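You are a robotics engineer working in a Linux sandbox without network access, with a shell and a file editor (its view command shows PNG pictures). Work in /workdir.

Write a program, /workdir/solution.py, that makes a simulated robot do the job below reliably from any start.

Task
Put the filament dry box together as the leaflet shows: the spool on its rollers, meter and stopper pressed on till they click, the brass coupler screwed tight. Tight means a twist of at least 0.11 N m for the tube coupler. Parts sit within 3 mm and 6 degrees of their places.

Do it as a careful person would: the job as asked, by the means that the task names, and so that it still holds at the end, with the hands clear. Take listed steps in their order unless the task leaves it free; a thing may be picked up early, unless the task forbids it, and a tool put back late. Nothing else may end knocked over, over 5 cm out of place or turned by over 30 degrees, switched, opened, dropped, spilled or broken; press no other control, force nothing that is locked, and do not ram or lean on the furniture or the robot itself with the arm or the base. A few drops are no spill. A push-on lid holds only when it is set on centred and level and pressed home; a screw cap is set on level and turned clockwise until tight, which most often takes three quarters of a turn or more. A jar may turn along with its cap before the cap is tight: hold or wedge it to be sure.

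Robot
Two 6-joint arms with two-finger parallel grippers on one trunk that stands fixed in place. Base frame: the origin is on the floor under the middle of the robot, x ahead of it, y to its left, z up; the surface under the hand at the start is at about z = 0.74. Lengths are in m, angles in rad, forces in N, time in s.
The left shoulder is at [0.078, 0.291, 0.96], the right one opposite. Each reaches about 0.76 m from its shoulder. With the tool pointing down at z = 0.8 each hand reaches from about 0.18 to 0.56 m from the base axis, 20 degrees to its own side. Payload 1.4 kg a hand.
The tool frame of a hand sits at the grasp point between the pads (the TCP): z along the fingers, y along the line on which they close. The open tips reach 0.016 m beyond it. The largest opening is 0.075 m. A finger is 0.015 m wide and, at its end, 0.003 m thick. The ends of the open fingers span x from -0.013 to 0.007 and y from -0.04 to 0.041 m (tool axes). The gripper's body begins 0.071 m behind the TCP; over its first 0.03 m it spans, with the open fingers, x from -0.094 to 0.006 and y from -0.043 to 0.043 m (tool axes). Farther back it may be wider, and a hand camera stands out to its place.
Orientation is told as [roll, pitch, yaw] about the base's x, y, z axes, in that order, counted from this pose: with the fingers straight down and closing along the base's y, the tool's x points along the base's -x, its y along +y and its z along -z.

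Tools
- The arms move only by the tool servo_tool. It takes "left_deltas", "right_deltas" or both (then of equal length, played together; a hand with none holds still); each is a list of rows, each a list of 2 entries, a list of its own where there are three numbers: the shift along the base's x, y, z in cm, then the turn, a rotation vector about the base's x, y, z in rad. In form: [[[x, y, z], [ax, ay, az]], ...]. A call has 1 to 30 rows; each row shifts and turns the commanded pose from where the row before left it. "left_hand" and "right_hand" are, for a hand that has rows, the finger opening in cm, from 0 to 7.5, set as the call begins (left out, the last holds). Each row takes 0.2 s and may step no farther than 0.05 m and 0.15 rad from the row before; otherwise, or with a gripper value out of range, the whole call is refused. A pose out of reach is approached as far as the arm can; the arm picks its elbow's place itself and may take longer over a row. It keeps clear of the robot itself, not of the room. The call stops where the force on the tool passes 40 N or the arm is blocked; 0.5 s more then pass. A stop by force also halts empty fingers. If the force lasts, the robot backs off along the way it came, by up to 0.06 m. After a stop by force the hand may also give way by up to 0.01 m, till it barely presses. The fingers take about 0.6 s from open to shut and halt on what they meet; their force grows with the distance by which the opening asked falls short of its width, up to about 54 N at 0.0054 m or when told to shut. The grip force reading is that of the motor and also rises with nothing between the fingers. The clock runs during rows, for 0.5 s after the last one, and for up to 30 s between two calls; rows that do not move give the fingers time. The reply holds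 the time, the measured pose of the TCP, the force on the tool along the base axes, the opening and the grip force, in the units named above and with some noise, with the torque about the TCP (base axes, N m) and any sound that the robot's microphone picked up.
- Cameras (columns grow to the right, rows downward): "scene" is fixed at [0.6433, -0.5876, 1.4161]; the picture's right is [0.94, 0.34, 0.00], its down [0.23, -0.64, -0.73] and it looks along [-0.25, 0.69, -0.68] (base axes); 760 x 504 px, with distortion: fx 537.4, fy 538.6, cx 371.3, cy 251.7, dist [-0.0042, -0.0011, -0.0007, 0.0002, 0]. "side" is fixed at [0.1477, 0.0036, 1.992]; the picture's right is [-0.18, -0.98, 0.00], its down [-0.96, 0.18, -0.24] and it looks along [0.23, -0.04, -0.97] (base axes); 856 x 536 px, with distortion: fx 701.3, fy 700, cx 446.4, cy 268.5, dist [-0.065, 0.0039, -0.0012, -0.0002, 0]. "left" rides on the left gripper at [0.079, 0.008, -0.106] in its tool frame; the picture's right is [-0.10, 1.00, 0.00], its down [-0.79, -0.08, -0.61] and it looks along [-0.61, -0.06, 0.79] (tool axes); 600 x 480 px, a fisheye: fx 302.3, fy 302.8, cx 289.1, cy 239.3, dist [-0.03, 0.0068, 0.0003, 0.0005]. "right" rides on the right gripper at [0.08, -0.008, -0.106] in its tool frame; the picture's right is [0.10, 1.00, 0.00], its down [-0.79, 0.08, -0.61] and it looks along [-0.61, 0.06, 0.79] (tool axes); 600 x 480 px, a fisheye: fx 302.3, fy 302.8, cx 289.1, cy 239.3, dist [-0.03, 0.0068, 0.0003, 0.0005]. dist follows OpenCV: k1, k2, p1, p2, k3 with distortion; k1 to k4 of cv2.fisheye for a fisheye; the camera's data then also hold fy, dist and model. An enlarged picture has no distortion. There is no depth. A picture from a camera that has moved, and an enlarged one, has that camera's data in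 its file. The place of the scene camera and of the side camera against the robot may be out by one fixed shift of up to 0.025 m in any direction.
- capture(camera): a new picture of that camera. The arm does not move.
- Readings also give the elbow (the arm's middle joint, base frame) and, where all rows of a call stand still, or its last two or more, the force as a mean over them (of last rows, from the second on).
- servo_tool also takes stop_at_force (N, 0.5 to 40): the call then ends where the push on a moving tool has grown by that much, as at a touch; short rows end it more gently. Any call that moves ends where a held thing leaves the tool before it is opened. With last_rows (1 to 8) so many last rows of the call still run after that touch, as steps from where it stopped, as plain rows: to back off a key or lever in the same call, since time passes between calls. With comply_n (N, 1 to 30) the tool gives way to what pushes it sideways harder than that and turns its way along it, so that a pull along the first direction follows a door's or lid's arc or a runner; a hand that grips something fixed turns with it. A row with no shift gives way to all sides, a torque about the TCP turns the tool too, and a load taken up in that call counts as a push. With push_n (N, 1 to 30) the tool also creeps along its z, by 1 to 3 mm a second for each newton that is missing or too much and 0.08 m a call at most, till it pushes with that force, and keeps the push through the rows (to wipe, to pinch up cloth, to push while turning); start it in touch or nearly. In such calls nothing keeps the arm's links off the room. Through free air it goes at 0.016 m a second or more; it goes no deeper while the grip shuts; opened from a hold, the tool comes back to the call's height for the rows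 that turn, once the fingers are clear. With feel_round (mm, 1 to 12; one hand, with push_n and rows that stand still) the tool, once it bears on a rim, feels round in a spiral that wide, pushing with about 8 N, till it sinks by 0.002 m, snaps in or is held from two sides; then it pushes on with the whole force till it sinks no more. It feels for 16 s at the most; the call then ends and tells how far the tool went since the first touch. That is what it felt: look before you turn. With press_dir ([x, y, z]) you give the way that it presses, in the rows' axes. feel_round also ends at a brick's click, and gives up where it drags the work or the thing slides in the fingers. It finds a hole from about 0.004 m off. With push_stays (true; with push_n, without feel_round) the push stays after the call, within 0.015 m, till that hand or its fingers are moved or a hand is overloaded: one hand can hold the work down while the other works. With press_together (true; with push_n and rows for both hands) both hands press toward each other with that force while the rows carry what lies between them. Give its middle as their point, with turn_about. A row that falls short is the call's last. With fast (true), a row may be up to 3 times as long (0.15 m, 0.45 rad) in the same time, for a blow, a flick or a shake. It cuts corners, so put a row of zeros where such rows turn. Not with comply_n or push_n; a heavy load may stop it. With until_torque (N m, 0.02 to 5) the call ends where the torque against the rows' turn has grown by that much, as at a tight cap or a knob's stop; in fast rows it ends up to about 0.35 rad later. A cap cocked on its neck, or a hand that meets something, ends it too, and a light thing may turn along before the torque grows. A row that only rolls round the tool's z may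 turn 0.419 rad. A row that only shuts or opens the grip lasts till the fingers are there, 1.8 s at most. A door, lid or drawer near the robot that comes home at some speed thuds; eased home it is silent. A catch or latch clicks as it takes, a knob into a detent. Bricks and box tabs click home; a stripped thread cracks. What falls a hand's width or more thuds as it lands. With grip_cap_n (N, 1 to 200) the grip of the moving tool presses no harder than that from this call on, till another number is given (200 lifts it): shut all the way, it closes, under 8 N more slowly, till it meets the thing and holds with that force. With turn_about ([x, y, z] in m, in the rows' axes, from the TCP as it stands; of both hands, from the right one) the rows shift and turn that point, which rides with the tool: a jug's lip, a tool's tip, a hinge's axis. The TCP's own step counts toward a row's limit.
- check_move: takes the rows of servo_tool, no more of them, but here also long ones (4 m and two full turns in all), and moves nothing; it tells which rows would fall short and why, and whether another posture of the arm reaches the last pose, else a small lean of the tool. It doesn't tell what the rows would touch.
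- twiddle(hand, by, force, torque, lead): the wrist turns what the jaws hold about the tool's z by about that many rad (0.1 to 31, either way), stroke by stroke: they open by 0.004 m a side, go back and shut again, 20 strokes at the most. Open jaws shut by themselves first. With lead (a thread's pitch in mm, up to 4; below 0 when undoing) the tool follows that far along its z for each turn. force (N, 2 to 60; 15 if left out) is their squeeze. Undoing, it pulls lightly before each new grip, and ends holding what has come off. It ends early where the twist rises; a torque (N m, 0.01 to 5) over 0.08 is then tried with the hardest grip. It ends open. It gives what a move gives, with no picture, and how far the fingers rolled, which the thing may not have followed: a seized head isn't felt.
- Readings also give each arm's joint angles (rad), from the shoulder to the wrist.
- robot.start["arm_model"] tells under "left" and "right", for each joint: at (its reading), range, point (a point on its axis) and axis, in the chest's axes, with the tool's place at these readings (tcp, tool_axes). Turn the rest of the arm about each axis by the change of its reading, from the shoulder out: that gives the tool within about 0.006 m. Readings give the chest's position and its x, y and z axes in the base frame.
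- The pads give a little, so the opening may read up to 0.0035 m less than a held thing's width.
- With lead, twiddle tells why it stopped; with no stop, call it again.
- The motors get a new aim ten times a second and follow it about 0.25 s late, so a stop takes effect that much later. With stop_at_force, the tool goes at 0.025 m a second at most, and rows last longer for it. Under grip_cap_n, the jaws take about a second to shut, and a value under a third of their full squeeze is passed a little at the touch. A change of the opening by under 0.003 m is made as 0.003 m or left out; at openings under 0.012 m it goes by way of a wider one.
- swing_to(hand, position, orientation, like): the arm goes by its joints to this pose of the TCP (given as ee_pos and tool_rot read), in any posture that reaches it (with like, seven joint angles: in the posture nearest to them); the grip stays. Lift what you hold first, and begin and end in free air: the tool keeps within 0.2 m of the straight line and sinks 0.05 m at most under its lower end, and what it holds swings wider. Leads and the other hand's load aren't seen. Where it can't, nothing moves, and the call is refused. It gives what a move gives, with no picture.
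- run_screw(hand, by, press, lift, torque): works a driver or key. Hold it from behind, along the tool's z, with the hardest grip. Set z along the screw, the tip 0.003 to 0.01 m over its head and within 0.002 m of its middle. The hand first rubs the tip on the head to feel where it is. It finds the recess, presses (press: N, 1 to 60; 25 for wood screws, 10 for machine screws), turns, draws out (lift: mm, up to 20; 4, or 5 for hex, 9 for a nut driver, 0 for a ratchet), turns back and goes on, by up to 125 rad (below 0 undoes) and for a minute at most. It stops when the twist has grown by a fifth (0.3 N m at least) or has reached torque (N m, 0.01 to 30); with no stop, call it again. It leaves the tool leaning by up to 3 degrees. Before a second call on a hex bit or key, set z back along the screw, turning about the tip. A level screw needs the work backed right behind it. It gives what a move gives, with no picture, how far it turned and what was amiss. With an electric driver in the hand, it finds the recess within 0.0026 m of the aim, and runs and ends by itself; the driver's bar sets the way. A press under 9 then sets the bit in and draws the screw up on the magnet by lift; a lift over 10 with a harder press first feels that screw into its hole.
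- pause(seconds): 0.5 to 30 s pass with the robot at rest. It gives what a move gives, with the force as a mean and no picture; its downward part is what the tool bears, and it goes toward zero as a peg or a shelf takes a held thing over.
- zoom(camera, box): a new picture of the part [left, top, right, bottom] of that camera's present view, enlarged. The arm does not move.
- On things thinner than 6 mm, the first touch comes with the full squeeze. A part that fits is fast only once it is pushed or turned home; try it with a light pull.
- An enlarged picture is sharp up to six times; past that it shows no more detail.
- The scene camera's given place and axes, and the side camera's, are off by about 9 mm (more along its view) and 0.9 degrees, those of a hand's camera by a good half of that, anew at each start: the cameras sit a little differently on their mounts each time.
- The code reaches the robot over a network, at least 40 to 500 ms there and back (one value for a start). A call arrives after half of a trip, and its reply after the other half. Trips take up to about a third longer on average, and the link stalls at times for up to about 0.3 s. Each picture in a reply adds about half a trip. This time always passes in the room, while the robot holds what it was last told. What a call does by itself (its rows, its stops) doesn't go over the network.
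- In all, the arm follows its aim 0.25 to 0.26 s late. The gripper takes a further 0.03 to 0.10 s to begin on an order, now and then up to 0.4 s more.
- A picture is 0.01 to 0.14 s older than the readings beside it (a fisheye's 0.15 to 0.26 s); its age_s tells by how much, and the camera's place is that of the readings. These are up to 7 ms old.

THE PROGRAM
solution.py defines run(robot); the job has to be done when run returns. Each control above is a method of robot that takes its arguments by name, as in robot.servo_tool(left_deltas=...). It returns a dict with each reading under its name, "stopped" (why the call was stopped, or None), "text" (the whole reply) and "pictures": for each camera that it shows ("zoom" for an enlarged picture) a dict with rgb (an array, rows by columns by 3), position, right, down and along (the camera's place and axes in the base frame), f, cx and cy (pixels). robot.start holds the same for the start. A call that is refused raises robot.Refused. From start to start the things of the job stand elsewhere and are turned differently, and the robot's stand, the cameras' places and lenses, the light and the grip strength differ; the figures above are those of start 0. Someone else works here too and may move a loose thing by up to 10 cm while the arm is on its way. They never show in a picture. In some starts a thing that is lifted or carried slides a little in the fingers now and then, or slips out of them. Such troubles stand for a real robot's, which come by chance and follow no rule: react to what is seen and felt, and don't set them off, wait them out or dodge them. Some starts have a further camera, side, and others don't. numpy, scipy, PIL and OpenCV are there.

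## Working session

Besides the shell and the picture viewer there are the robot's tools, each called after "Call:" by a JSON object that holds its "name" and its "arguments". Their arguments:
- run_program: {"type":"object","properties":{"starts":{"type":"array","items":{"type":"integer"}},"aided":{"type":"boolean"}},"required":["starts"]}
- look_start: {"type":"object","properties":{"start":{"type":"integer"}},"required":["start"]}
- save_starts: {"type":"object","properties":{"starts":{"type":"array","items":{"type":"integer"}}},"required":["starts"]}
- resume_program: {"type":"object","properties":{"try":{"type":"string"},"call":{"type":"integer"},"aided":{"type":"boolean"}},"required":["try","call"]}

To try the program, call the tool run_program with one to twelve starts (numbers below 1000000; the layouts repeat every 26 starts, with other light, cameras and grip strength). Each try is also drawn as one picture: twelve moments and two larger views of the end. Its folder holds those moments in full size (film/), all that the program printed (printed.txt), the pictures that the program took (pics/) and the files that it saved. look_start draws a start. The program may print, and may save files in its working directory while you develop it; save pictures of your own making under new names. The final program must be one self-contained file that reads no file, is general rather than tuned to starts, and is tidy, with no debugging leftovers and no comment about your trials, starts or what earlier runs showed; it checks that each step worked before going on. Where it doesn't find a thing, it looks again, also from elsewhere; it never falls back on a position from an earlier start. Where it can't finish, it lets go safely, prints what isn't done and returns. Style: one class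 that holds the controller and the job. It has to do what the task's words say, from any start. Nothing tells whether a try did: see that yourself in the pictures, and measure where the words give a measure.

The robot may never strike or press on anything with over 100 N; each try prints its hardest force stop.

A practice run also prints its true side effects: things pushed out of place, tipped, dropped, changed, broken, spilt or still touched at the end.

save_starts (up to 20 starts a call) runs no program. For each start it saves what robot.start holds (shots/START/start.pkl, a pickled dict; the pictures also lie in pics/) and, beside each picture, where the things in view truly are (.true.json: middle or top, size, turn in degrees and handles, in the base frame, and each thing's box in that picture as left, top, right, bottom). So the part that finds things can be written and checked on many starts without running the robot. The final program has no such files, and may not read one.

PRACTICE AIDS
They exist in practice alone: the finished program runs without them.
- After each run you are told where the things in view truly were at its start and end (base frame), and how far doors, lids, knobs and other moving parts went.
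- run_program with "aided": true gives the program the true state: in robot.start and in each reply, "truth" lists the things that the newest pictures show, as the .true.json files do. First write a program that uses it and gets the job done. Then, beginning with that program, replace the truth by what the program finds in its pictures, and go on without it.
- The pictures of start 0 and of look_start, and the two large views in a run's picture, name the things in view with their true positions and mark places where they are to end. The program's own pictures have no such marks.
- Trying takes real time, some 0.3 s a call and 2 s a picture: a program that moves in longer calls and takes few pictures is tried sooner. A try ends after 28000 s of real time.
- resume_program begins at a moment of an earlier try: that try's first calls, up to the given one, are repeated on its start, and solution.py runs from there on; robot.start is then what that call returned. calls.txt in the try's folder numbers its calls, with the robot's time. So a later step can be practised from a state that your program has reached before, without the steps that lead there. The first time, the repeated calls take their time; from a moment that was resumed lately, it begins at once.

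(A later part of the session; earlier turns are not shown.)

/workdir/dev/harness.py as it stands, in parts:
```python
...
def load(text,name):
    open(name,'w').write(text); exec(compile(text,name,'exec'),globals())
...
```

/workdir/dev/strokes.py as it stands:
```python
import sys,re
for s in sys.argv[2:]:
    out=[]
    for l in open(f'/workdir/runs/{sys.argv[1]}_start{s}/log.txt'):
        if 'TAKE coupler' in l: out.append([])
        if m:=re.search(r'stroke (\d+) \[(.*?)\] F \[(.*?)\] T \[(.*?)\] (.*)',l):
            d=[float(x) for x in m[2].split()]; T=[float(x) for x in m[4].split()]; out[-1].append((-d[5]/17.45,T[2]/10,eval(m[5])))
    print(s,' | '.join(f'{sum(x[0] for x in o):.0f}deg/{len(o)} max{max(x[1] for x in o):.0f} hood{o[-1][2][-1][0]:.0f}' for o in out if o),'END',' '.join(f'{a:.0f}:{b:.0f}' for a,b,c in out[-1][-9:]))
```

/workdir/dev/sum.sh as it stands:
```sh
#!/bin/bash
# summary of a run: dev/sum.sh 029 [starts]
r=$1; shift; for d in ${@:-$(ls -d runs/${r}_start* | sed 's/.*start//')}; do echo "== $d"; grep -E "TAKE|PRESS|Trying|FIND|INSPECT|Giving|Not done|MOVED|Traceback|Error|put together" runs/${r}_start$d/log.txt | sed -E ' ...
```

```bash
cd /workdir; W=2600 dev/sum.sh 031; python3 dev/strokes.py 031 31 46 51 34 35 27
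```

```text
== 27
38 rol1 R 0.67/20|81 rol2 R 0.51/16|153 car1 R 0.57/29|189 car2 R 6.46/3 to board|209 car2 R 3.86/49 to board|231 car2 L 0.06/10|261 INSP*|267 spool R 0.13/1|311 INSP*|318 hood L 0.75/35|383 INSPECT ['hood']|386 stopper L 0.67/20|422 PRESS stopper L 5.68/15|435 meter L 0.88/30|465 PRESS meter R 5.70/15|480 coupler L 0.33/8|525 coupler L 2.39/10|559 coupler L 2.38/10|594 coupler L 2.39/10|627 coupler L 2.37/10|660 coupler L 2.60/10|694 coupler L 2.45/10|710 INSP*|The dry box is put together.
== 31
38 rol1 R 0.36/5|69 rol2 R 0.65/18|108 car1 R 0.25/20|147 car2 L 0.66/22|202 INSP*|208 spool R 0.19/4|251 INSP*|258 hood L 0.74/35|267 MOVED hood to [421. 241. 829.]|302 stopper L 0.21/3|333 PRESS stopper L 4.68/15|349 meter L 0.87/31|387 PRESS meter L 7.36/25|400 coupler L 0.39/10|441 coupler L 3.15/19|473 coupler L 3.15/19|506 coupler L 3.15/19|537 coupler L 3.15/19|!! no clear way for the L arm.|537 coupler L 3.15/19|!! no clear way for the L arm.|537 coupler L 3.15/19|!! no clear way for the L arm.|537 coupler L 3.15/19|!! the L arm was stopped (out of reach).|571 coupler L 2.62/10|601 coupler L 2.94/9|635 coupler L 2.88/9|648 INSP*|The dry box is put together.
== 34
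47 rol1 R 0.47/25|103 stopper R 4.41/17 to board|122 rol2 R 0.81/10|156 car1 R 0.25/20|197 hood L 7.60/1 to board|215 car2 R 7.60/46 to board|236 car2 R 4.54/51 to board|257 car2 L 0.10/1|298 INSP*|305 spool R 0.00/1|340 INSP*|345 hood R 0.52/29|394 stopper R 2.03/40|426 PRESS stopper R 3.66/5|438 meter L 2.65/6 to board|!! the meter is not where it was.|442 FIND meter [ 196.9 -168.4  753.1]|452 meter R 1.29/5|!! the meter is not where it was.|454 FIND meter [ 199.6 -169.3  756.6]|462 meter R 1.48/5|!! the meter is not where it was.|464 FIND meter [ 198.8 -167.3  754.4]|472 meter R 1.07/7|!! the meter is not where it was.|474 FIND meter [ 198.4 -166.8  751.7]|482 meter R 1.21/6|!! the meter is not where it was.|484 FIND meter [ 197.7 -167.1  757.9]|492 meter R 1.03/24|520 PRESS meter L 4.94/15|536 coupler R 0.83/21|!! the R hand met something.|546 coupler L 1.50/31|587 coupler R 2.27/11|623 coupler R 2.51/11|653 coupler R 2.50/11|684 coupler R 2.51/11|714 coupler R 2.52/11|744 coupler R 2.45/11|774 coupler R 2.39/11|787 INSP*|The dry box is put together.
== 35
39 rol1 R 1.28/19|80 rol2 R 2.06/30|2x !! the R hand met something.|112 rol2 L 0.78/20|168 car1 R 0.96/39|207 hood L 5.92/14 to board|230 car2 R 4.74/49 to board|250 car2 L 1.08/29|289 INSP*|295 spool R 5.96/9 to board|317 spool L 1.14/31|354 INSP*|359 hood L 1.25/44|411 stopper L 1.06/30|444 PRESS stopper L 9.74/35|462 meter L 1.14/31|520 PRESS meter L 8.33/25|535 coupler R 1.28/38|598 coupler R 6.74/50|623 coupler R 6.49/50|650 coupler R 6.65/50|674 coupler R 6.53/50|699 coupler R 6.77/50|724 coupler R 6.80/50|751 coupler R 6.73/50|778 coupler R 6.70/50|804 coupler R 6.84/50|831 coupler R 6.80/50|857 coupler R 6.74/50|884 coupler R 6.97/50|914 coupler R 7.10/50|932 INSP*|The dry box is put together.
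== 36
38 rol1 R 0.31/17|91 rol2 R 0.78/14|128 car1 L 0.26/14|169 car2 R 0.24/20|212 INSP*|218 spool R 0.40/4|266 INSP*|271 hood R 1.44/45|!! the stopper is not where it was.|320 FIND stopper [246.9 169.4 748.5]|!! the stopper is not where it was.|330 FIND stopper [249.7 169.9 752. ]|!! the stopper is not where it was.|340 FIND stopper [249.4 169.4 751.5]|!! the stopper is not where it was.|350 FIND stopper [250.1 169.8 752.8]|!! the stopper is not where it was.|360 FIND stopper [249.8 169.8 752.7]|!! the stopper is not where it was.|370 FIND stopper [248.9 170.  750.4]|!! the stopper is not where it was.|380 FIND stopper [250.5 170.2 746.8]|!! the stopper is not where it was.|390 FIND stopper [249.3 170.2 749.9]|!! the stopper is not where it was.|400 FIND stopper [249.4 170.1 749.4]|!! the stopper is not where it was.|Giving up: the stopper could not be fitted.|Not done: stopper, meter, coupler.
== 42
39 stopper R 4.46/30 to board|63 meter R 0.64/12 to board|64 MOVED base to [425. -85. 760.]|84 rol1 R 0.10/14|!! the base is not where it was.|106 FIND base [ 464.6 -106.6  745. ]|114 rol1 R 0.00/1|146 rol2 R 0.03/1|179 car1 R 0.52/1|218 car2 R 0.43/9|260 INSP*|266 spool R 5.56/15 to board|289 spool R 0.11/15|326 INSP*|336 hood R 1.54/43|!! the R hand met something.|363 hood R 0.47/25|442 INSPECT ['hood']|450 hood R 0.57/23|536 INSPECT ['hood']|544 hood R 0.46/25|604 INSPECT ['hood']|611 hood R 0.44/25|653 INSPECT ['hood']|660 hood R 0.44/23|749 INSPECT ['hood']|757 hood R 0.41/24|801 INSPECT ['hood']|809 hood R 0.39/24|!! the base doesn't take the hood.|1018 FIND base [423.2 -92.1 751.8]|!! the hood can't be grasped as it seems to lie.|1061 FIND hood [379.8  98.3 748. ]|!! the hood was not found.|Giving up: the hood could not be fitted.|Not done: hood, stopper, meter, coupler.
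== 46
41 stopper R 3.01/1 to board|!! the stopper lies otherwise than it seemed.|44 rol1 R 0.05/9|107 rol2 R 1.13/15|!! the rol2 was missed by the fingers.|117 FIND rol2 [ 339.9 -335.4  759.8]|125 rol2 R 0.80/15|178 stopper R 3.20/3 to board|!! the stopper slipped out of the fingers.|195 FIND stopper [ 319.5 -174.1  769.4]|203 car1 R 0.00/1|234 car2 L 1.55/29|278 INSP*|286 spool R 0.05/7|321 INSP*|326 hood R 2.32/49|374 stopper R 3.67/31|417 INSPECT ['stopper']|420 PRESS stopper R 4.40/5|435 meter R 3.23/10 to board|!! no clear way for the R arm.|460 meter R 0.73/21|501 PRESS meter R 6.15/15|515 coupler R 0.25/9|556 coupler R 3.22/21|587 coupler R 3.17/20|618 coupler R 3.17/20|648 coupler R 3.17/20|677 coupler R 3.12/10|707 coupler R 2.99/20|737 coupler R 3.00/20|752 INSP*|The dry box is put together.
== 51
41 rol1 R 0.33/6|78 rol2 R 0.50/21|79 MOVED rolto [ 459. -437.  751.]|!! the rol2 is not where it was.|80 FIND rol2 [ 424.  -432.1  752.7]|88 rol2 R 0.92/29|134 car1 R 0.57/19|173 car2 R 4.25/50 to board|196 car2 R 0.26/19|240 INSP*|246 spool R 0.19/4|285 INSP*|290 hood R 1.70/47|335 stopper R 0.47/22|368 PRESS stopper R 4.91/15|379 meter R 0.97/22|428 PRESS meter R 7.12/25|441 coupler R 0.45/10|477 coupler R 3.80/30|503 coupler R 3.71/30|533 coupler R 3.62/20|566 coupler R 3.60/30|599 coupler R 3.65/20|631 coupler R 3.74/30|662 coupler R 3.69/30|691 coupler R 3.83/30|!! the coupler was missed by the fingers.|704 FIND coupler [ 508.3 -192.6  905.3]|712 INSPECT ['coupler']|721 coupler R 4.20/19|738 INSP*|The dry box is put together.
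31 19deg/5 max9 hood-168 | 182deg/17 max10 hood-168 | 185deg/17 max12 hood-168 | 182deg/17 max11 hood-168 | 184deg/17 max11 hood-168 | 196deg/18 max11 hood-169 | 142deg/19 max30 hood-169 | 1deg/1 max36 hood-169 END 1:36
46 39deg/6 max9 hood-92 | 181deg/17 max9 hood-92 | 179deg/16 max12 hood-93 | 179deg/16 max11 hood-93 | 179deg/16 max10 hood-93 | 176deg/16 max10 hood-93 | 140deg/15 max41 hood-94 | 1deg/1 max34 hood-95 END 1:34
51 25deg/5 max10 hood-90 | 162deg/15 max14 hood-91 | 161deg/15 max10 hood-91 | 173deg/16 max13 hood-91 | 167deg/16 max14 hood-91 | 176deg/16 max11 hood-92 | 165deg/15 max13 hood-91 | 57deg/13 max37 hood-92 | 1deg/1 max37 hood-91 END 1:37
34 8deg/3 max7 hood-88 | 202deg/18 max10 hood-89 | 196deg/18 max10 hood-89 | 196deg/18 max10 hood-89 | 187deg/17 max9 hood-89 | 191deg/17 max9 hood-90 | 115deg/18 max42 hood-90 | 1deg/1 max45 hood-91 END 1:45
35 39deg/6 max8 hood-92 | 94deg/10 max11 hood-92 | 96deg/11 max12 hood-92 | 100deg/11 max9 hood-92 | 94deg/10 max11 hood-91 | 88deg/10 max11 hood-91 | 91deg/10 max10 hood-91 | 91deg/10 max13 hood-91 | 85deg/10 max12 hood-91 | 91deg/10 max11 hood-91 | 91deg/10 max10 hood-91 | 86deg/10 max13 hood-90 | 68deg/13 max35 hood-90 | 7deg/3 max35 hood-91 END 2:23 3:24 2:35
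27 137deg/13 max10 hood91 | 201deg/18 max9 hood90 | 198deg/18 max9 hood90 | 199deg/18 max12 hood90 | 199deg/18 max9 hood90 | 158deg/21 max35 hood89 | 9deg/4 max37 hood89 END 2:24 3:20 2:27 2:37
```

```bash
cd /workdir; grep -c crack runs/031_*/log.txt | paste -sd' '; grep -n -A22 "PLACED hood" runs/031_start36/log.txt | cut -c1-220; ls runs/031_start36/o_03[12]*
```

```text
runs/031_start27/log.txt:0 runs/031_start31/log.txt:0 runs/031_start34/log.txt:0 runs/031_start35/log.txt:0 runs/031_start36/log.txt:0 runs/031_start42/log.txt:0 runs/031_start46/log.txt:0 runs/031_start51/log.txt:0
218:[316 656s] PLACED hood [([-1.4, -0.4, 91.5], -181.0, 0)]
219-[320 672s]   refit stopper sup 0.00 seen 0.68 moved [-0.1  0.2 -0.1  0.2  0.1  1.5]
220-Trying again: the stopper is not where it was.
221-[320 672s] FIND stopper [246.9 169.4 748.5]
222-    cand stopper 1 levels 2s [(65, 105, [250, 170, 752]), (63, 102, [250, 170, 752]), (62, 101, [250, 170, 752])]
223-[328 690s]   ORIENT stopper by 180 now 91 [90]
224-[328 690s]   found [249.7 169.9 752. ] z-axis [1.0, 0.09, -0.01] [([0.245, 0.175, 0.748], 90)]
225-[330 699s]   refit stopper sup 0.00 seen 0.82 moved [-0.  -0.4  0.1 -0.3  1.   2.7]
226-Trying again: the stopper is not where it was.
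227-[330 699s] FIND stopper [249.7 169.9 752. ]
228-    cand stopper 1 levels 2s [(69, 109, [249, 169, 752]), (69, 108, [249, 170, 751]), (69, 108, [249, 170, 751])]
229-[338 716s]   ORIENT stopper by 180 now 85 [90]
230-[338 716s]   found [249.5 169.4 751.5] z-axis [-0.99, -0.07, 0.08] [([0.245, 0.175, 0.748], 90)]
231-[340 724s]   refit stopper sup 0.00 seen 0.69 moved [ 0.1  0.   0.1 -0.2 -0.2 -0.9]
232-Trying again: the stopper is not where it was.
233-[340 724s] FIND stopper [249.4 169.4 751.5]
234-    cand stopper 1 levels 2s [(62, 100, [250, 170, 753]), (60, 98, [250, 170, 753]), (58, 97, [250, 170, 753])]
235-[348 739s]   found [250.1 169.8 752.8] z-axis [-1.0, -0.09, 0.0] [([0.245, 0.175, 0.748], 90)]
236-[350 747s]   refit stopper sup 0.00 seen 0.68 moved [-0.   0.2  0.   0.   0.6 -1.5]
237-Trying again: the stopper is not where it was.
238-[350 747s] FIND stopper [250.1 169.8 752.8]
239-    cand stopper 1 levels 2s [(67, 107, [250, 170, 753]), (68, 107, [250, 170, 752]), (67, 106, [250, 170, 752])]
240-[358 763s]   ORIENT stopper by 180 now 89 [90]
runs/031_start36/o_0311_hold.jpg
runs/031_start36/o_0312_base.jpg
runs/031_start36/o_0316_base.jpg
runs/031_start36/o_0316_hood.jpg
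runs/031_start36/o_0320_stopper.jpg
```

```bash
cd /workdir; python3 dev/ov.py runs/031_start36 318 362 5 300; cat dev/ov.py
```

```text
"""montage of overlay shots: ov.py run first last [cols] [w]"""
import sys,glob,os; from mont import *
fs=[f for f in sorted(glob.glob(sys.argv[1]+'/o_*.jpg')) if int(sys.argv[2])<=int(os.path.basename(f)[2:6])<=int(sys.argv[3])]
mont([cv2.imread(f)[...,::-1] for f in fs],int(sys.argv[4]) if len(sys.argv)>4 else 5,int(sys.argv[5]) if len(sys.argv)>5 else 300,'/workdir/tmp/m.png',[os.path.basename(f)[2:-4] for f in fs])
```

View /workdir/tmp/m.png

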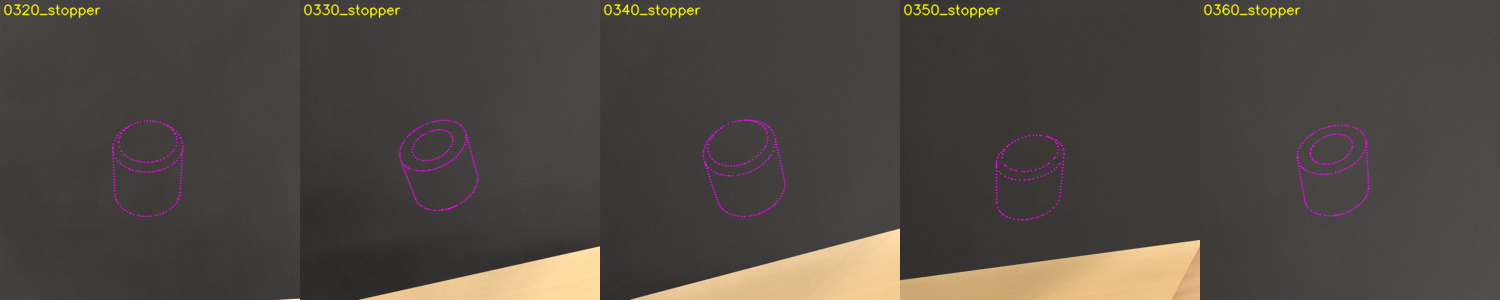

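```bash
cd /workdir; sed -n 150,210p src/d_arms.py; cat dev/dump.py; ls runs/031_start36/pics | sed -n '/^3[12]/p' | head; python3 - <<'EOF'
import json,glob
for f in sorted(glob.glob('/workdir/runs/031_start36/pics/*zoom*.json'),key=lambda f:int(f.split('/')[-1].split('_')[0]))[-4:]:
    d=json.load(open(f)); print(f.split('/')[-1],{k:d[k] for k in d if k in('position','along')})
EOF
```

```text
        beyond = np.stack([length(local[..., :2]), np.abs(local[..., 2])], -1) - solid.half[1:]
    else:
        beyond = np.abs(local) - solid.half
    return length(np.maximum(beyond, 0)) + np.minimum(beyond.max(-1), 0)


def clearance(balls, radii, solids):
    """For each set of balls (sets, balls, 3), the least gap to the solids."""
    gaps = np.full(balls.shape[:2], FAR)
    x, y, z = (np.ascontiguousarray(balls[..., k]) for k in range(3))
    for solid in solids:
        centre, extent = solid.frame[:3, 3], np.abs(solid.frame[:3, :3]) @ solid.half + FAR
        near = np.nonzero((np.abs(z - centre[2]) < extent[2] + radii) & (np.abs(x - centre[0]) < extent[0] + radii)
                          & (np.abs(y - centre[1]) < extent[1] + radii))
        gaps[near] = np.minimum(gaps[near], distance_to(solid, balls[near]) - radii[near[1]])
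    return gaps.min(1)


def in_sight(eyes, points, solids):
    """Whether the lines from eyes to points pass the solids' bounding boxes."""
    free = np.ones(np.broadcast(eyes, points).shape[:-1], bool)
    for solid in solids:
        start, end = carry(inverse(solid.frame), eyes), carry(inverse(solid.frame), points)
        planes = np.array([(side * solid.half - start) / (end - start + 1e-9) for side in (-1, 1)])
        free &= np.maximum(planes.min(0).max(-1), 0) > np.minimum(planes.max(0).min(-1), 1)
    return free


def hand_balls(opening):
    """Balls (x, y, z, radius) in the tool frame that fill the hand; the farther from the tips, the more padded."""
    balls = [(90, 0, -132, 30)] + [(x, 0, -122, 14) for x in (0, 20, 40, 60)] + [(-44, 0, z, 38) for z in (-105, -135, -165)]
    balls += [(x, y, -76, 18) for x in (-84, -57, -31, -4) for y in (-40, -13, 13, 40)]
    for z, back, thickness, count in ((14.5, -5.5, 3, 3), (9, -10, 4, 4), (2, -17, 5, 4), (-6, -24, 7, 4), (-16, -34, 10, 4),
                                      (-28, -53, 15, 4), (-40, -78, 21, 5), (-55, -97, 29, 5)):
        radius = thickness / 2
        balls += [(x, side * (opening / 2 / MM + radius), z, radius + max(0, -z) / 20)
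                  for x in np.linspace(back + radius, 6.5 - radius, count) for side in (-1, 1)]
    return np.array(balls) * MM


def arm_clearance(arm, joints, balls, solids):
    """Least gap between the solids and an arm whose tool carries the given balls, for a stack of joint angles.

    The robot keeps clear of its own body by its readings, so that has to be allowed for as well.
    """
    def gaps(errors, solids):
        frames = true_frames(arm, joints, errors)
        centres = np.concatenate([carry_each(frames[-1], balls[:, :3]), carry_each(frames[2], FOREARM_BALLS),
                                  carry_each(frames[3], WRIST_BALLS)], 1)
        return clearance(centres, np.r_[balls[:, 3], [0.05] * 5], solids)

    return np.minimum(gaps(arm.errors, solids), gaps(0 * arm.errors, BODY) - BODY_MARGIN)


def strides(start, end, size):
    """Evenly spaced joint angles from just after start to end, no joint moving by more than size at a time."""
    count = max(1, int(np.ceil(np.abs(end - start).max() / size)))
    return start + (end - start) * (np.arange(1, count + 1) / count)[:, None]
"""replay a run and dump its drives and fits: SRC=bak/src_029 python3 dev/dump.py 029 19"""
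import sys,io,contextlib; sys.path.insert(0,'/workdir/dev')
from devjob import *
run,st=sys.argv[1:3]; os.chdir('/workdir/tmp'); D=[];F=[]
class RP(Replay):
    def __getattr__(s,name):
        f=super().__getattr__(name)
        def g(**k):
            s.last=s.files[0] if s.files else None; return f(**k)
        return g
class X(Dev):
    def shot(s,*a): pass
    def log(s,*a): pass
    def picture(s,*a,**k):
        v=super().picture(*a,**k); v.file=s.robot.r.last; return v
    def drive(s,arm,path,fine=False,free=True,**k):
        d=dict(n=s.robot.n,arm=arm.name,j0=arm.joints,goal=np.array(path)[-1],c0=arm.command,r0=arm.reading,sense0=arm.sense,play=arm.play,fine=fine,free=free,held=arm.held and arm.held.name,load=arm.load,rows=len(path),by=sys._getframe(1).f_code.co_name+'<'+sys._getframe(2).f_code.co_name,slack=s.slack(arm,np.array(path)[-1]),errors=arm.errors,foot=arm.foot)
        try: return super().drive(arm,path,fine,free,**k)
        finally: d.update(j1=arm.joints,c1=arm.command,r1=arm.reading,sense1=arm.sense,force=arm.force,torque=arm.torque); D.append(d)
    def best_fit(s,thing,view,start,likely,possible,*a):
        r=super().best_fit(thing,view,start,likely,possible,*a); arm=view.arm
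        F.append(dict(n=s.robot.n,by=sys._getframe(1).f_code.co_name,name=thing.name,file=view.file,lens=view.lens,pose=view.pose,tool=true_tool(arm,view.joints),opening=view.opening,tone=view.tone,arm=arm.name,start=start,likely=likely,possible=possible,found=r.pose,support=r.support,seen=r.seen,
                      held=arm.held and arm.held.name,poses={n:t.pose for n,t in s.things.items()},carriers={n:t.carrier and t.carrier.name for n,t in s.things.items()},truth=dict(s.robot.truth),fresh=[t['name'] for t in s.robot.r.log[s.robot.r.i-1][2].get('truth') or []]))
        return r
job=X(Tap(RP(f'/workdir/runs/{run}_start{st}')))
with contextlib.redirect_stdout(io.StringIO()):
    try: job.run()
    except Done as e: print(e,file=sys.stderr)
pickle.dump(dict(drives=D,fits=F),open(f'/workdir/tmp/dump_{run}_{st}.pkl','wb')); print(st,len(D),len(F),job.robot.n)
310_zoom.json
310_zoom.png
312_zoom.json
312_zoom.png
317_zoom.json
317_zoom.png
320_zoom.json
320_zoom.png
322_zoom.json
322_zoom.png
426_zoom.json {'position': [0.1032, 0.1619, 0.9124], 'along': [0.9231, -0.1314, -0.3614]}
436_zoom.json {'position': [0.1266, 0.1546, 0.8995], 'along': [0.9005, -0.2347, -0.3662]}
447_zoom.json {'position': [0.1238, 0.162, 0.8981], 'along': [0.8902, -0.2699, -0.3669]}
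457_zoom.json {'position': [0.1234, 0.1523, 0.9062], 'along': [0.8902, -0.2248, -0.396]}
```

```bash
cd /workdir; grep -n -A32 "TAKE meter left" runs/031_start34/log.txt | cut -c1-200; python3 dev/ov.py runs/031_start34 440 500 5 300
```

```text
293:[438 1190s] TAKE meter left cost 2.65 width 41 tilt 6 to board
294-[442 1210s]   refit meter sup 0.07 seen 0.88 moved [  3.6   0.1   3.    5.1   3.9 -11.5]
295-Trying again: the meter is not where it was.
296-[442 1210s] FIND meter [ 196.9 -168.4  753.1]
297-    cand meter 1 levels 1s [(48, 83, [200, -169, 757]), (35, 67, [200, -169, 756]), (36, 63, [200, -169, 756])]
298-[452 1240s]   ORIENT meter by 180 now 5 [11]
299-[452 1240s]   found [ 199.6 -169.3  756.6] z-axis [-0.09, 0.01, 1.0] [([0.195, -0.172, 0.752], 11)]
300-[452 1240s] TAKE meter right cost 1.29 width 41 tilt 5 to hood
301-[454 1244s]   refit meter sup 0.07 seen 0.88 moved [ 2.7 -0.1  1.6  3.   3.9 18.3]
302-Trying again: the meter is not where it was.
303-[454 1244s] FIND meter [ 199.6 -169.3  756.6]
304-    cand meter 1 levels 1s [(44, 73, [199, -167, 754]), (28, 59, [199, -167, 753]), (28, 52, [199, -167, 753])]
305-[462 1262s]   ORIENT meter by 180 now 6 [11]
306-[462 1262s]   found [ 198.8 -167.3  754.4] z-axis [-0.1, 0.02, 1.0] [([0.195, -0.172, 0.752], 11)]
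307-[462 1262s] TAKE meter right cost 1.48 width 41 tilt 5 to hood
308-[464 1267s]   refit meter sup 0.04 seen 0.88 moved [ 0.5 -0.1 -0.8  1.1 -1.8  1.9]
309-Trying again: the meter is not where it was.
310-[464 1267s] FIND meter [ 198.8 -167.3  754.4]
311-    cand meter 1 levels 1s [(39, 74, [198, -167, 752]), (27, 60, [199, -167, 751]), (26, 55, [199, -167, 750])]
312-[472 1287s]   ORIENT meter by 180 now 3 [11]
313-[472 1287s]   found [ 198.4 -166.8  751.7] z-axis [-0.05, -0.0, 1.0] [([0.195, -0.172, 0.752], 11)]
314-[472 1287s] TAKE meter right cost 1.07 width 41 tilt 7 to hood
315-[474 1293s]   refit meter sup 0.09 seen 0.88 moved [ 2.7  0.8  1.6 32.7 -3.3  4.3]
316-Trying again: the meter is not where it was.
317-[474 1293s] FIND meter [ 198.4 -166.8  751.7]
318-    cand meter 1 levels 1s [(39, 65, [198, -167, 758]), (26, 52, [198, -167, 758]), (27, 48, [198, -167, 758])]
319-[482 1308s]   ORIENT meter by 180 now 4 [11]
320-[482 1308s]   found [ 197.7 -167.1  758. ] z-axis [-0.06, 0.02, 1.0] [([0.195, -0.172, 0.752], 11)]
321-[482 1308s] TAKE meter right cost 1.21 width 41 tilt 6 to hood
322-[484 1313s]   refit meter sup 0.12 seen 0.88 moved [  0.7   2.    1.4  42.  -22.4   3.4]
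323-Trying again: the meter is not where it was.
324-[484 1313s] FIND meter [ 197.7 -167.1  757.9]
325-    cand meter 1 levels 1s [(33, 63, [198, -167, 753]), (34, 61, [198, -167, 754]), (24, 54, [198, -167, 753])]
```

View /workdir/tmp/m.png

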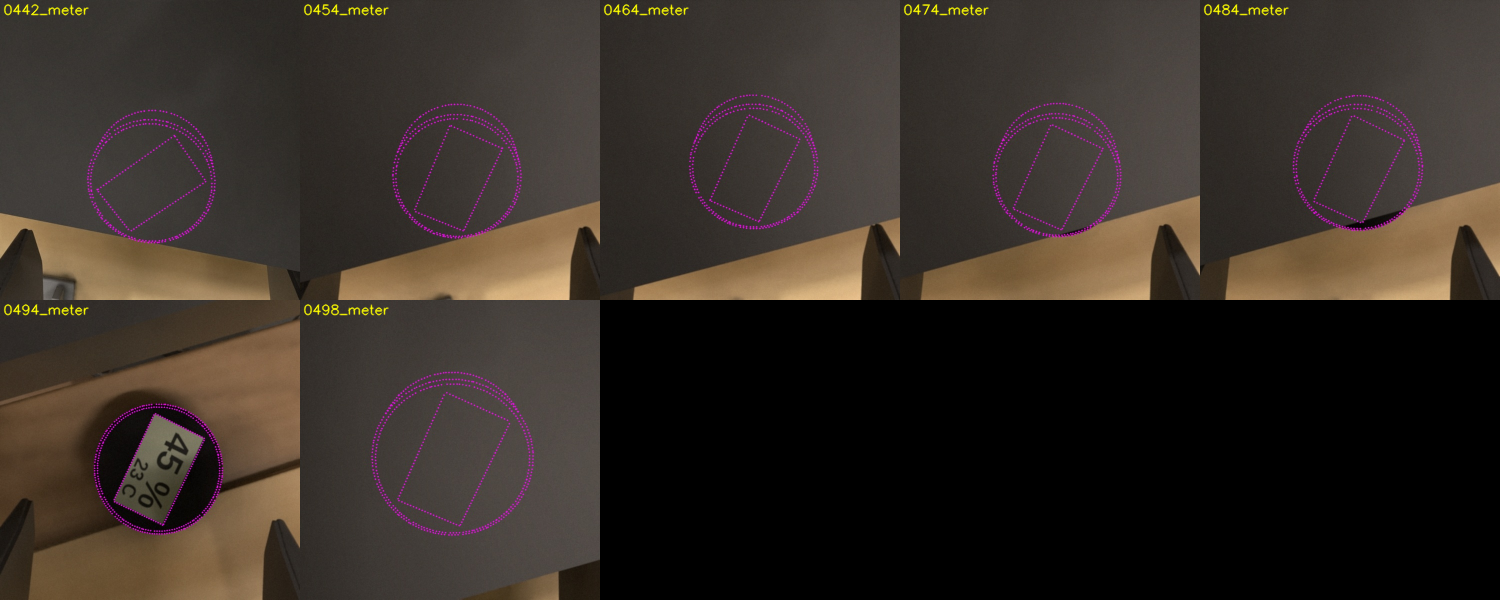

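```bash
cd /workdir; awk '/TAKE hood/{c++} c>=1 && c<=2' runs/031_start42/log.txt | cut -c1-190 | head -90
```

```text
[336 776s] TAKE hood right cost 1.54 width 44 tilt 43 to base
[340 800s]   refit hood sup 0.46 seen 0.74 moved [-1.9  6.6  1.5 33.2  6.2  0.6]
[344 807s]   settle [ 4.7 -2.9  4.6] -> [ 1.3  0.   0.8 -3.1 -1.9  1.2] 3 steps
[346 809s]   refit hood sup 0.38 seen 0.68 moved [ 0.3 -0.5 -0.5  0.3  2.6  1.2]
[349 816s]   settle [ 3.7  3.6 -5.6] -> [-1.3 -1.1  1.2 -7.2  3.8 11.6] 3 steps
Trying again: the right hand met something.
[352 821s]   entered False [183.9   6.2] 90.8deg [([-178.3, 42.1, 96.5], 89.0, 2)]
[354 824s]   hold open 43.9 sup 0.38 seen 0.67 moved [-1.2  0.7  0.8 -4.  -2.7  1.6]
[356 836s]   hold open 43.9 sup 0.34 seen 0.56 moved [ 0.2  0.  -0.  -0.9  1.7 -0.8]
[359 844s]   lower: off [ 7.1  1.8 -0.5] F [0.2 1.4 2.4] 2 steps
[363 849s]   refit hood sup 0.46 seen 0.56 moved [-4.4  0.7  0.  -2.9 26.4 -1.7]
[363 849s] TAKE hood right cost 0.47 width 44 tilt 25 to base
[365 857s]   refit hood sup 0.38 seen 0.73 moved [-1.  -0.5 -1.5 -1.4  3.3  1. ]
[369 866s]   settle [1.6 0.2 2.3] -> [ 0.1  0.1  2.7  1.4 -0.7 -0.4] 3 steps
[371 868s]   refit hood sup 0.33 seen 0.71 moved [ 0.5  0.5  0.6  2.4 -2.3  0.7]
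[372 872s]   settle [2.5 0.1 1.1] -> [-0.3 -0.2  0.3 -1.  -0.2 -2.8] 1 steps
[375 877s]   hold open 43.7 sup 0.36 seen 0.72 moved [ 0.2  0.1 -0.   0.5 -0.9  2.5]
[377 885s]   hold open 43.9 sup 0.42 seen 0.72 moved [ 1.9  0.4  5.5 -1.3 -4.6  3.2]
[378 885s]   refit base sup 0.10 seen 0.03 moved [ 0.  -0.7 -0.4 -0.3 -0.1  0.2]
[380 890s]   hold open 43.9 sup 0.42 seen 0.72 moved [ 0.   0.   0.1 -0.2  0.6  0. ]
[381 890s]   refit base sup 0.11 seen 0.03 moved [ 0.  -0.5 -0.2  0.  -0.1  0.3]
[383 897s]   hold open 43.9 sup 0.41 seen 0.62 moved [-0.1  0.   0.1 -0.2 -0.4 -0.2]
[384 897s]   refit base sup 0.30 seen 0.12 moved [ 3.4 -1.9  5.  -2.3 -9.5  7.9]
[386 904s]   hold open 43.9 sup 0.45 seen 0.54 moved [-0.1  0.   0.  -0.4 -0.4 -0.2]
[387 904s]   refit base sup 0.34 seen 0.10 moved [-0.2 -0.1  0.4  0.6  1.6 -2.9]
[389 910s]   hold open 43.9 sup 0.50 seen 0.48 moved [ 0.1  0.   0.  -0.1  0.4  0.1]
[390 910s]   refit base sup 0.32 seen 0.10 moved [-1.1  0.2 -0.3 -0.6  0.6  1.8]
[394 919s]   settle [3.7 2.9 0.5] -> [ 0.1 -0.4  1.2 -1.  -1.6  6.9] 4 steps
[395 919s]   hold open 43.9 sup 0.48 seen 0.47 moved [ 0.   0.  -0.  -0.2  0.2 -0.2]
[396 919s]   refit base sup 0.32 seen 0.09 moved [ 0.7 -0.1  0.4 -0.5  1.3  0.6]
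[401 930s]   settle [ 0.7 -0.6  1.6] -> [-0.7  0.2  2.1  2.7  6.7  5.9] 5 steps
[402 930s]   hold open 43.9 sup 0.50 seen 0.48 moved [ 2.2 -0.  -1.3  0.3 13.1  0.1]
[403 930s]   refit base sup 0.28 seen 0.09 moved [-0.1 -0.1  0.1  0.1  0.8 -0.8]
[408 941s]   settle [1.8 0.3 2.1] -> [-3.6 -2.6 -1.7 -5.5 15.8 -8.8] 5 steps
[409 941s]   hold open 43.9 sup 0.54 seen 0.49 moved [ 0.1 -0.  -0.1 -0.   0.7 -0. ]
[410 941s]   refit base sup 0.34 seen 0.12 moved [-0.4  0.4 -0.2 -0.8  1.4  0.4]
[412 949s]   settle [-3.9 -2.2 -1.9] -> [-0.3  0.4 -0.5 -4.5 15.7 -6.3] 2 steps
[413 949s]   hold open 43.9 sup 0.51 seen 0.47 moved [-0.  -0.   0.1  0.8 -0.1  0.8]
[414 949s]   refit base sup 0.34 seen 0.10 moved [ 0.4 -0.3  0.1 -1.1  1.1  1.8]
[414 949s]   settle [ 0.1  0.1 -0.3] -> [ 0.1  0.1 -0.3 -5.3 16.9 -3.4] 0 steps
[415 954s]   dip: off [-0.9  1.8 23.1] rim 21.5
[417 958s]   lower: off [ 7.7  2.  20.6] F [-0.4  1.5  4.7] 2 steps
[418 958s]   hold open 43.9 sup 0.51 seen 0.44 moved [ 5.2 -1.1 -2.6  4.5 37.8 -6.6]
[419 958s]   refit base sup 0.34 seen 0.10 moved [-3.1 -0.6 -1.4 -1.1 -0.4  1.5]
[419 958s]   entered False [ 6.9 21.6] 1.2deg [([1.0, -1.0, 116.5], 1.0, 3)]
[421 964s]   hold open 43.9 sup 0.52 seen 0.49 moved [ 1.5 -0.2 -0.9  1.  10.7 -1.7]
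[422 964s]   refit base sup 0.27 seen 0.12 moved [ 2.6  0.2  1.2  0.5  2.1 -1.1]
[427 977s]   settle [13.2  6.1 -1.4] -> [  0.8   0.5   1.6  21.8 -27.5   7.8] 5 steps
[428 977s]   hold open 43.9 sup 0.49 seen 0.47 moved [-0.   0.   0.  -0.  -0.1  0.3]
[429 977s]   refit base sup 0.32 seen 0.10 moved [-0.9 -0.2 -0.6 -0.2  0.3 -0.3]
[430 982s]   settle [-0.   0.5  1.1] -> [ -0.2   0.4  -0.6  20.3 -23.    7.5] 1 steps
[431 982s]   hold open 43.9 sup 0.49 seen 0.47 moved [ 0.  0. -0. -0.  0.  0.]
[432 982s]   refit base sup 0.30 seen 0.09 moved [ 0.7 -0.1  0.3 -0.3  1.2 -0.3]
[432 982s]   settle [ 0.3  0.2 -0.2] -> [  0.3   0.2  -0.2  19.9 -21.9   7.1] 0 steps
[433 987s]   dip: off [-2.2 -0.4 15.4] rim 21.5
[436 992s]   lower: off [2.2 0.8 0.7] F [0.  1.5 4.2] 3 steps
[437 992s]   hold open 43.9 sup 0.62 seen 0.44 moved [ 4.4 -0.  -2.8 -0.1 28.2 -0.4]
[438 992s]   refit base sup 0.25 seen 0.13 moved [-1.3 -0.  -0.6 -1.2  0.1  2.7]
[438 992s]   entered True [0.6 1.4] 1.3deg [([1.9, -5.0, 96.5], 1.0, 4)]
[442 1000s]   refit base sup 0.31 seen 0.12 moved [ 0.7  0.1  0.3 -0.7  0.5  1.5]
[442 1000s]   refit hood sup 0.60 seen 0.38 moved [  1.9   0.9  -3.8 -20.7  50.4  -3.9]
[442 1000s]   judge hood amiss [7.  2.2] 4.2deg False 0.00 [([0.0, 1.0, 91.5], 0.0, 0)]
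[442 1000s] INSPECT ['hood']
[444 1007s]   refit base sup 0.21 seen 0.21 moved [-2.  -6.8  0.2 18.4 19.5 -4.4]
[445 1007s]   refit base sup 0.21 seen 0.12 moved [-1.   0.1 -0.   0.  -0.2  0.1]
[445 1007s]   refit hood sup 0.73 seen 0.31 moved [-2.2 -0.  -1.6  0.4  3.3  0.4]
[445 1007s]   judge hood amiss [11.7  4. ] 3.7deg False 0.00 [([0.0, 1.0, 91.5], 0.0, 0)]
[449 1027s]   refit base sup 0.38 seen 0.16 moved [ -1.6   6.3  -1.8  -5.1 -17.5   3.6]
[450 1027s]   refit base sup 0.28 seen 0.22 moved [ 0.4  0.4  0.  -0.4 -0.4  0.3]
[450 1027s]   refit hood sup 0.62 seen 0.44 moved [-7.5  1.2  3.3  6.9 34.6  4.2]
[450 1027s]   judge hood amiss [5.5 1. ] 6.2deg False 0.00 [([0.0, 1.0, 91.5], 0.0, 0)]
```

```bash
cd /workdir; python3 dev/ov.py runs/031_start42 366 450 7 230
```

```text
(no output)
```

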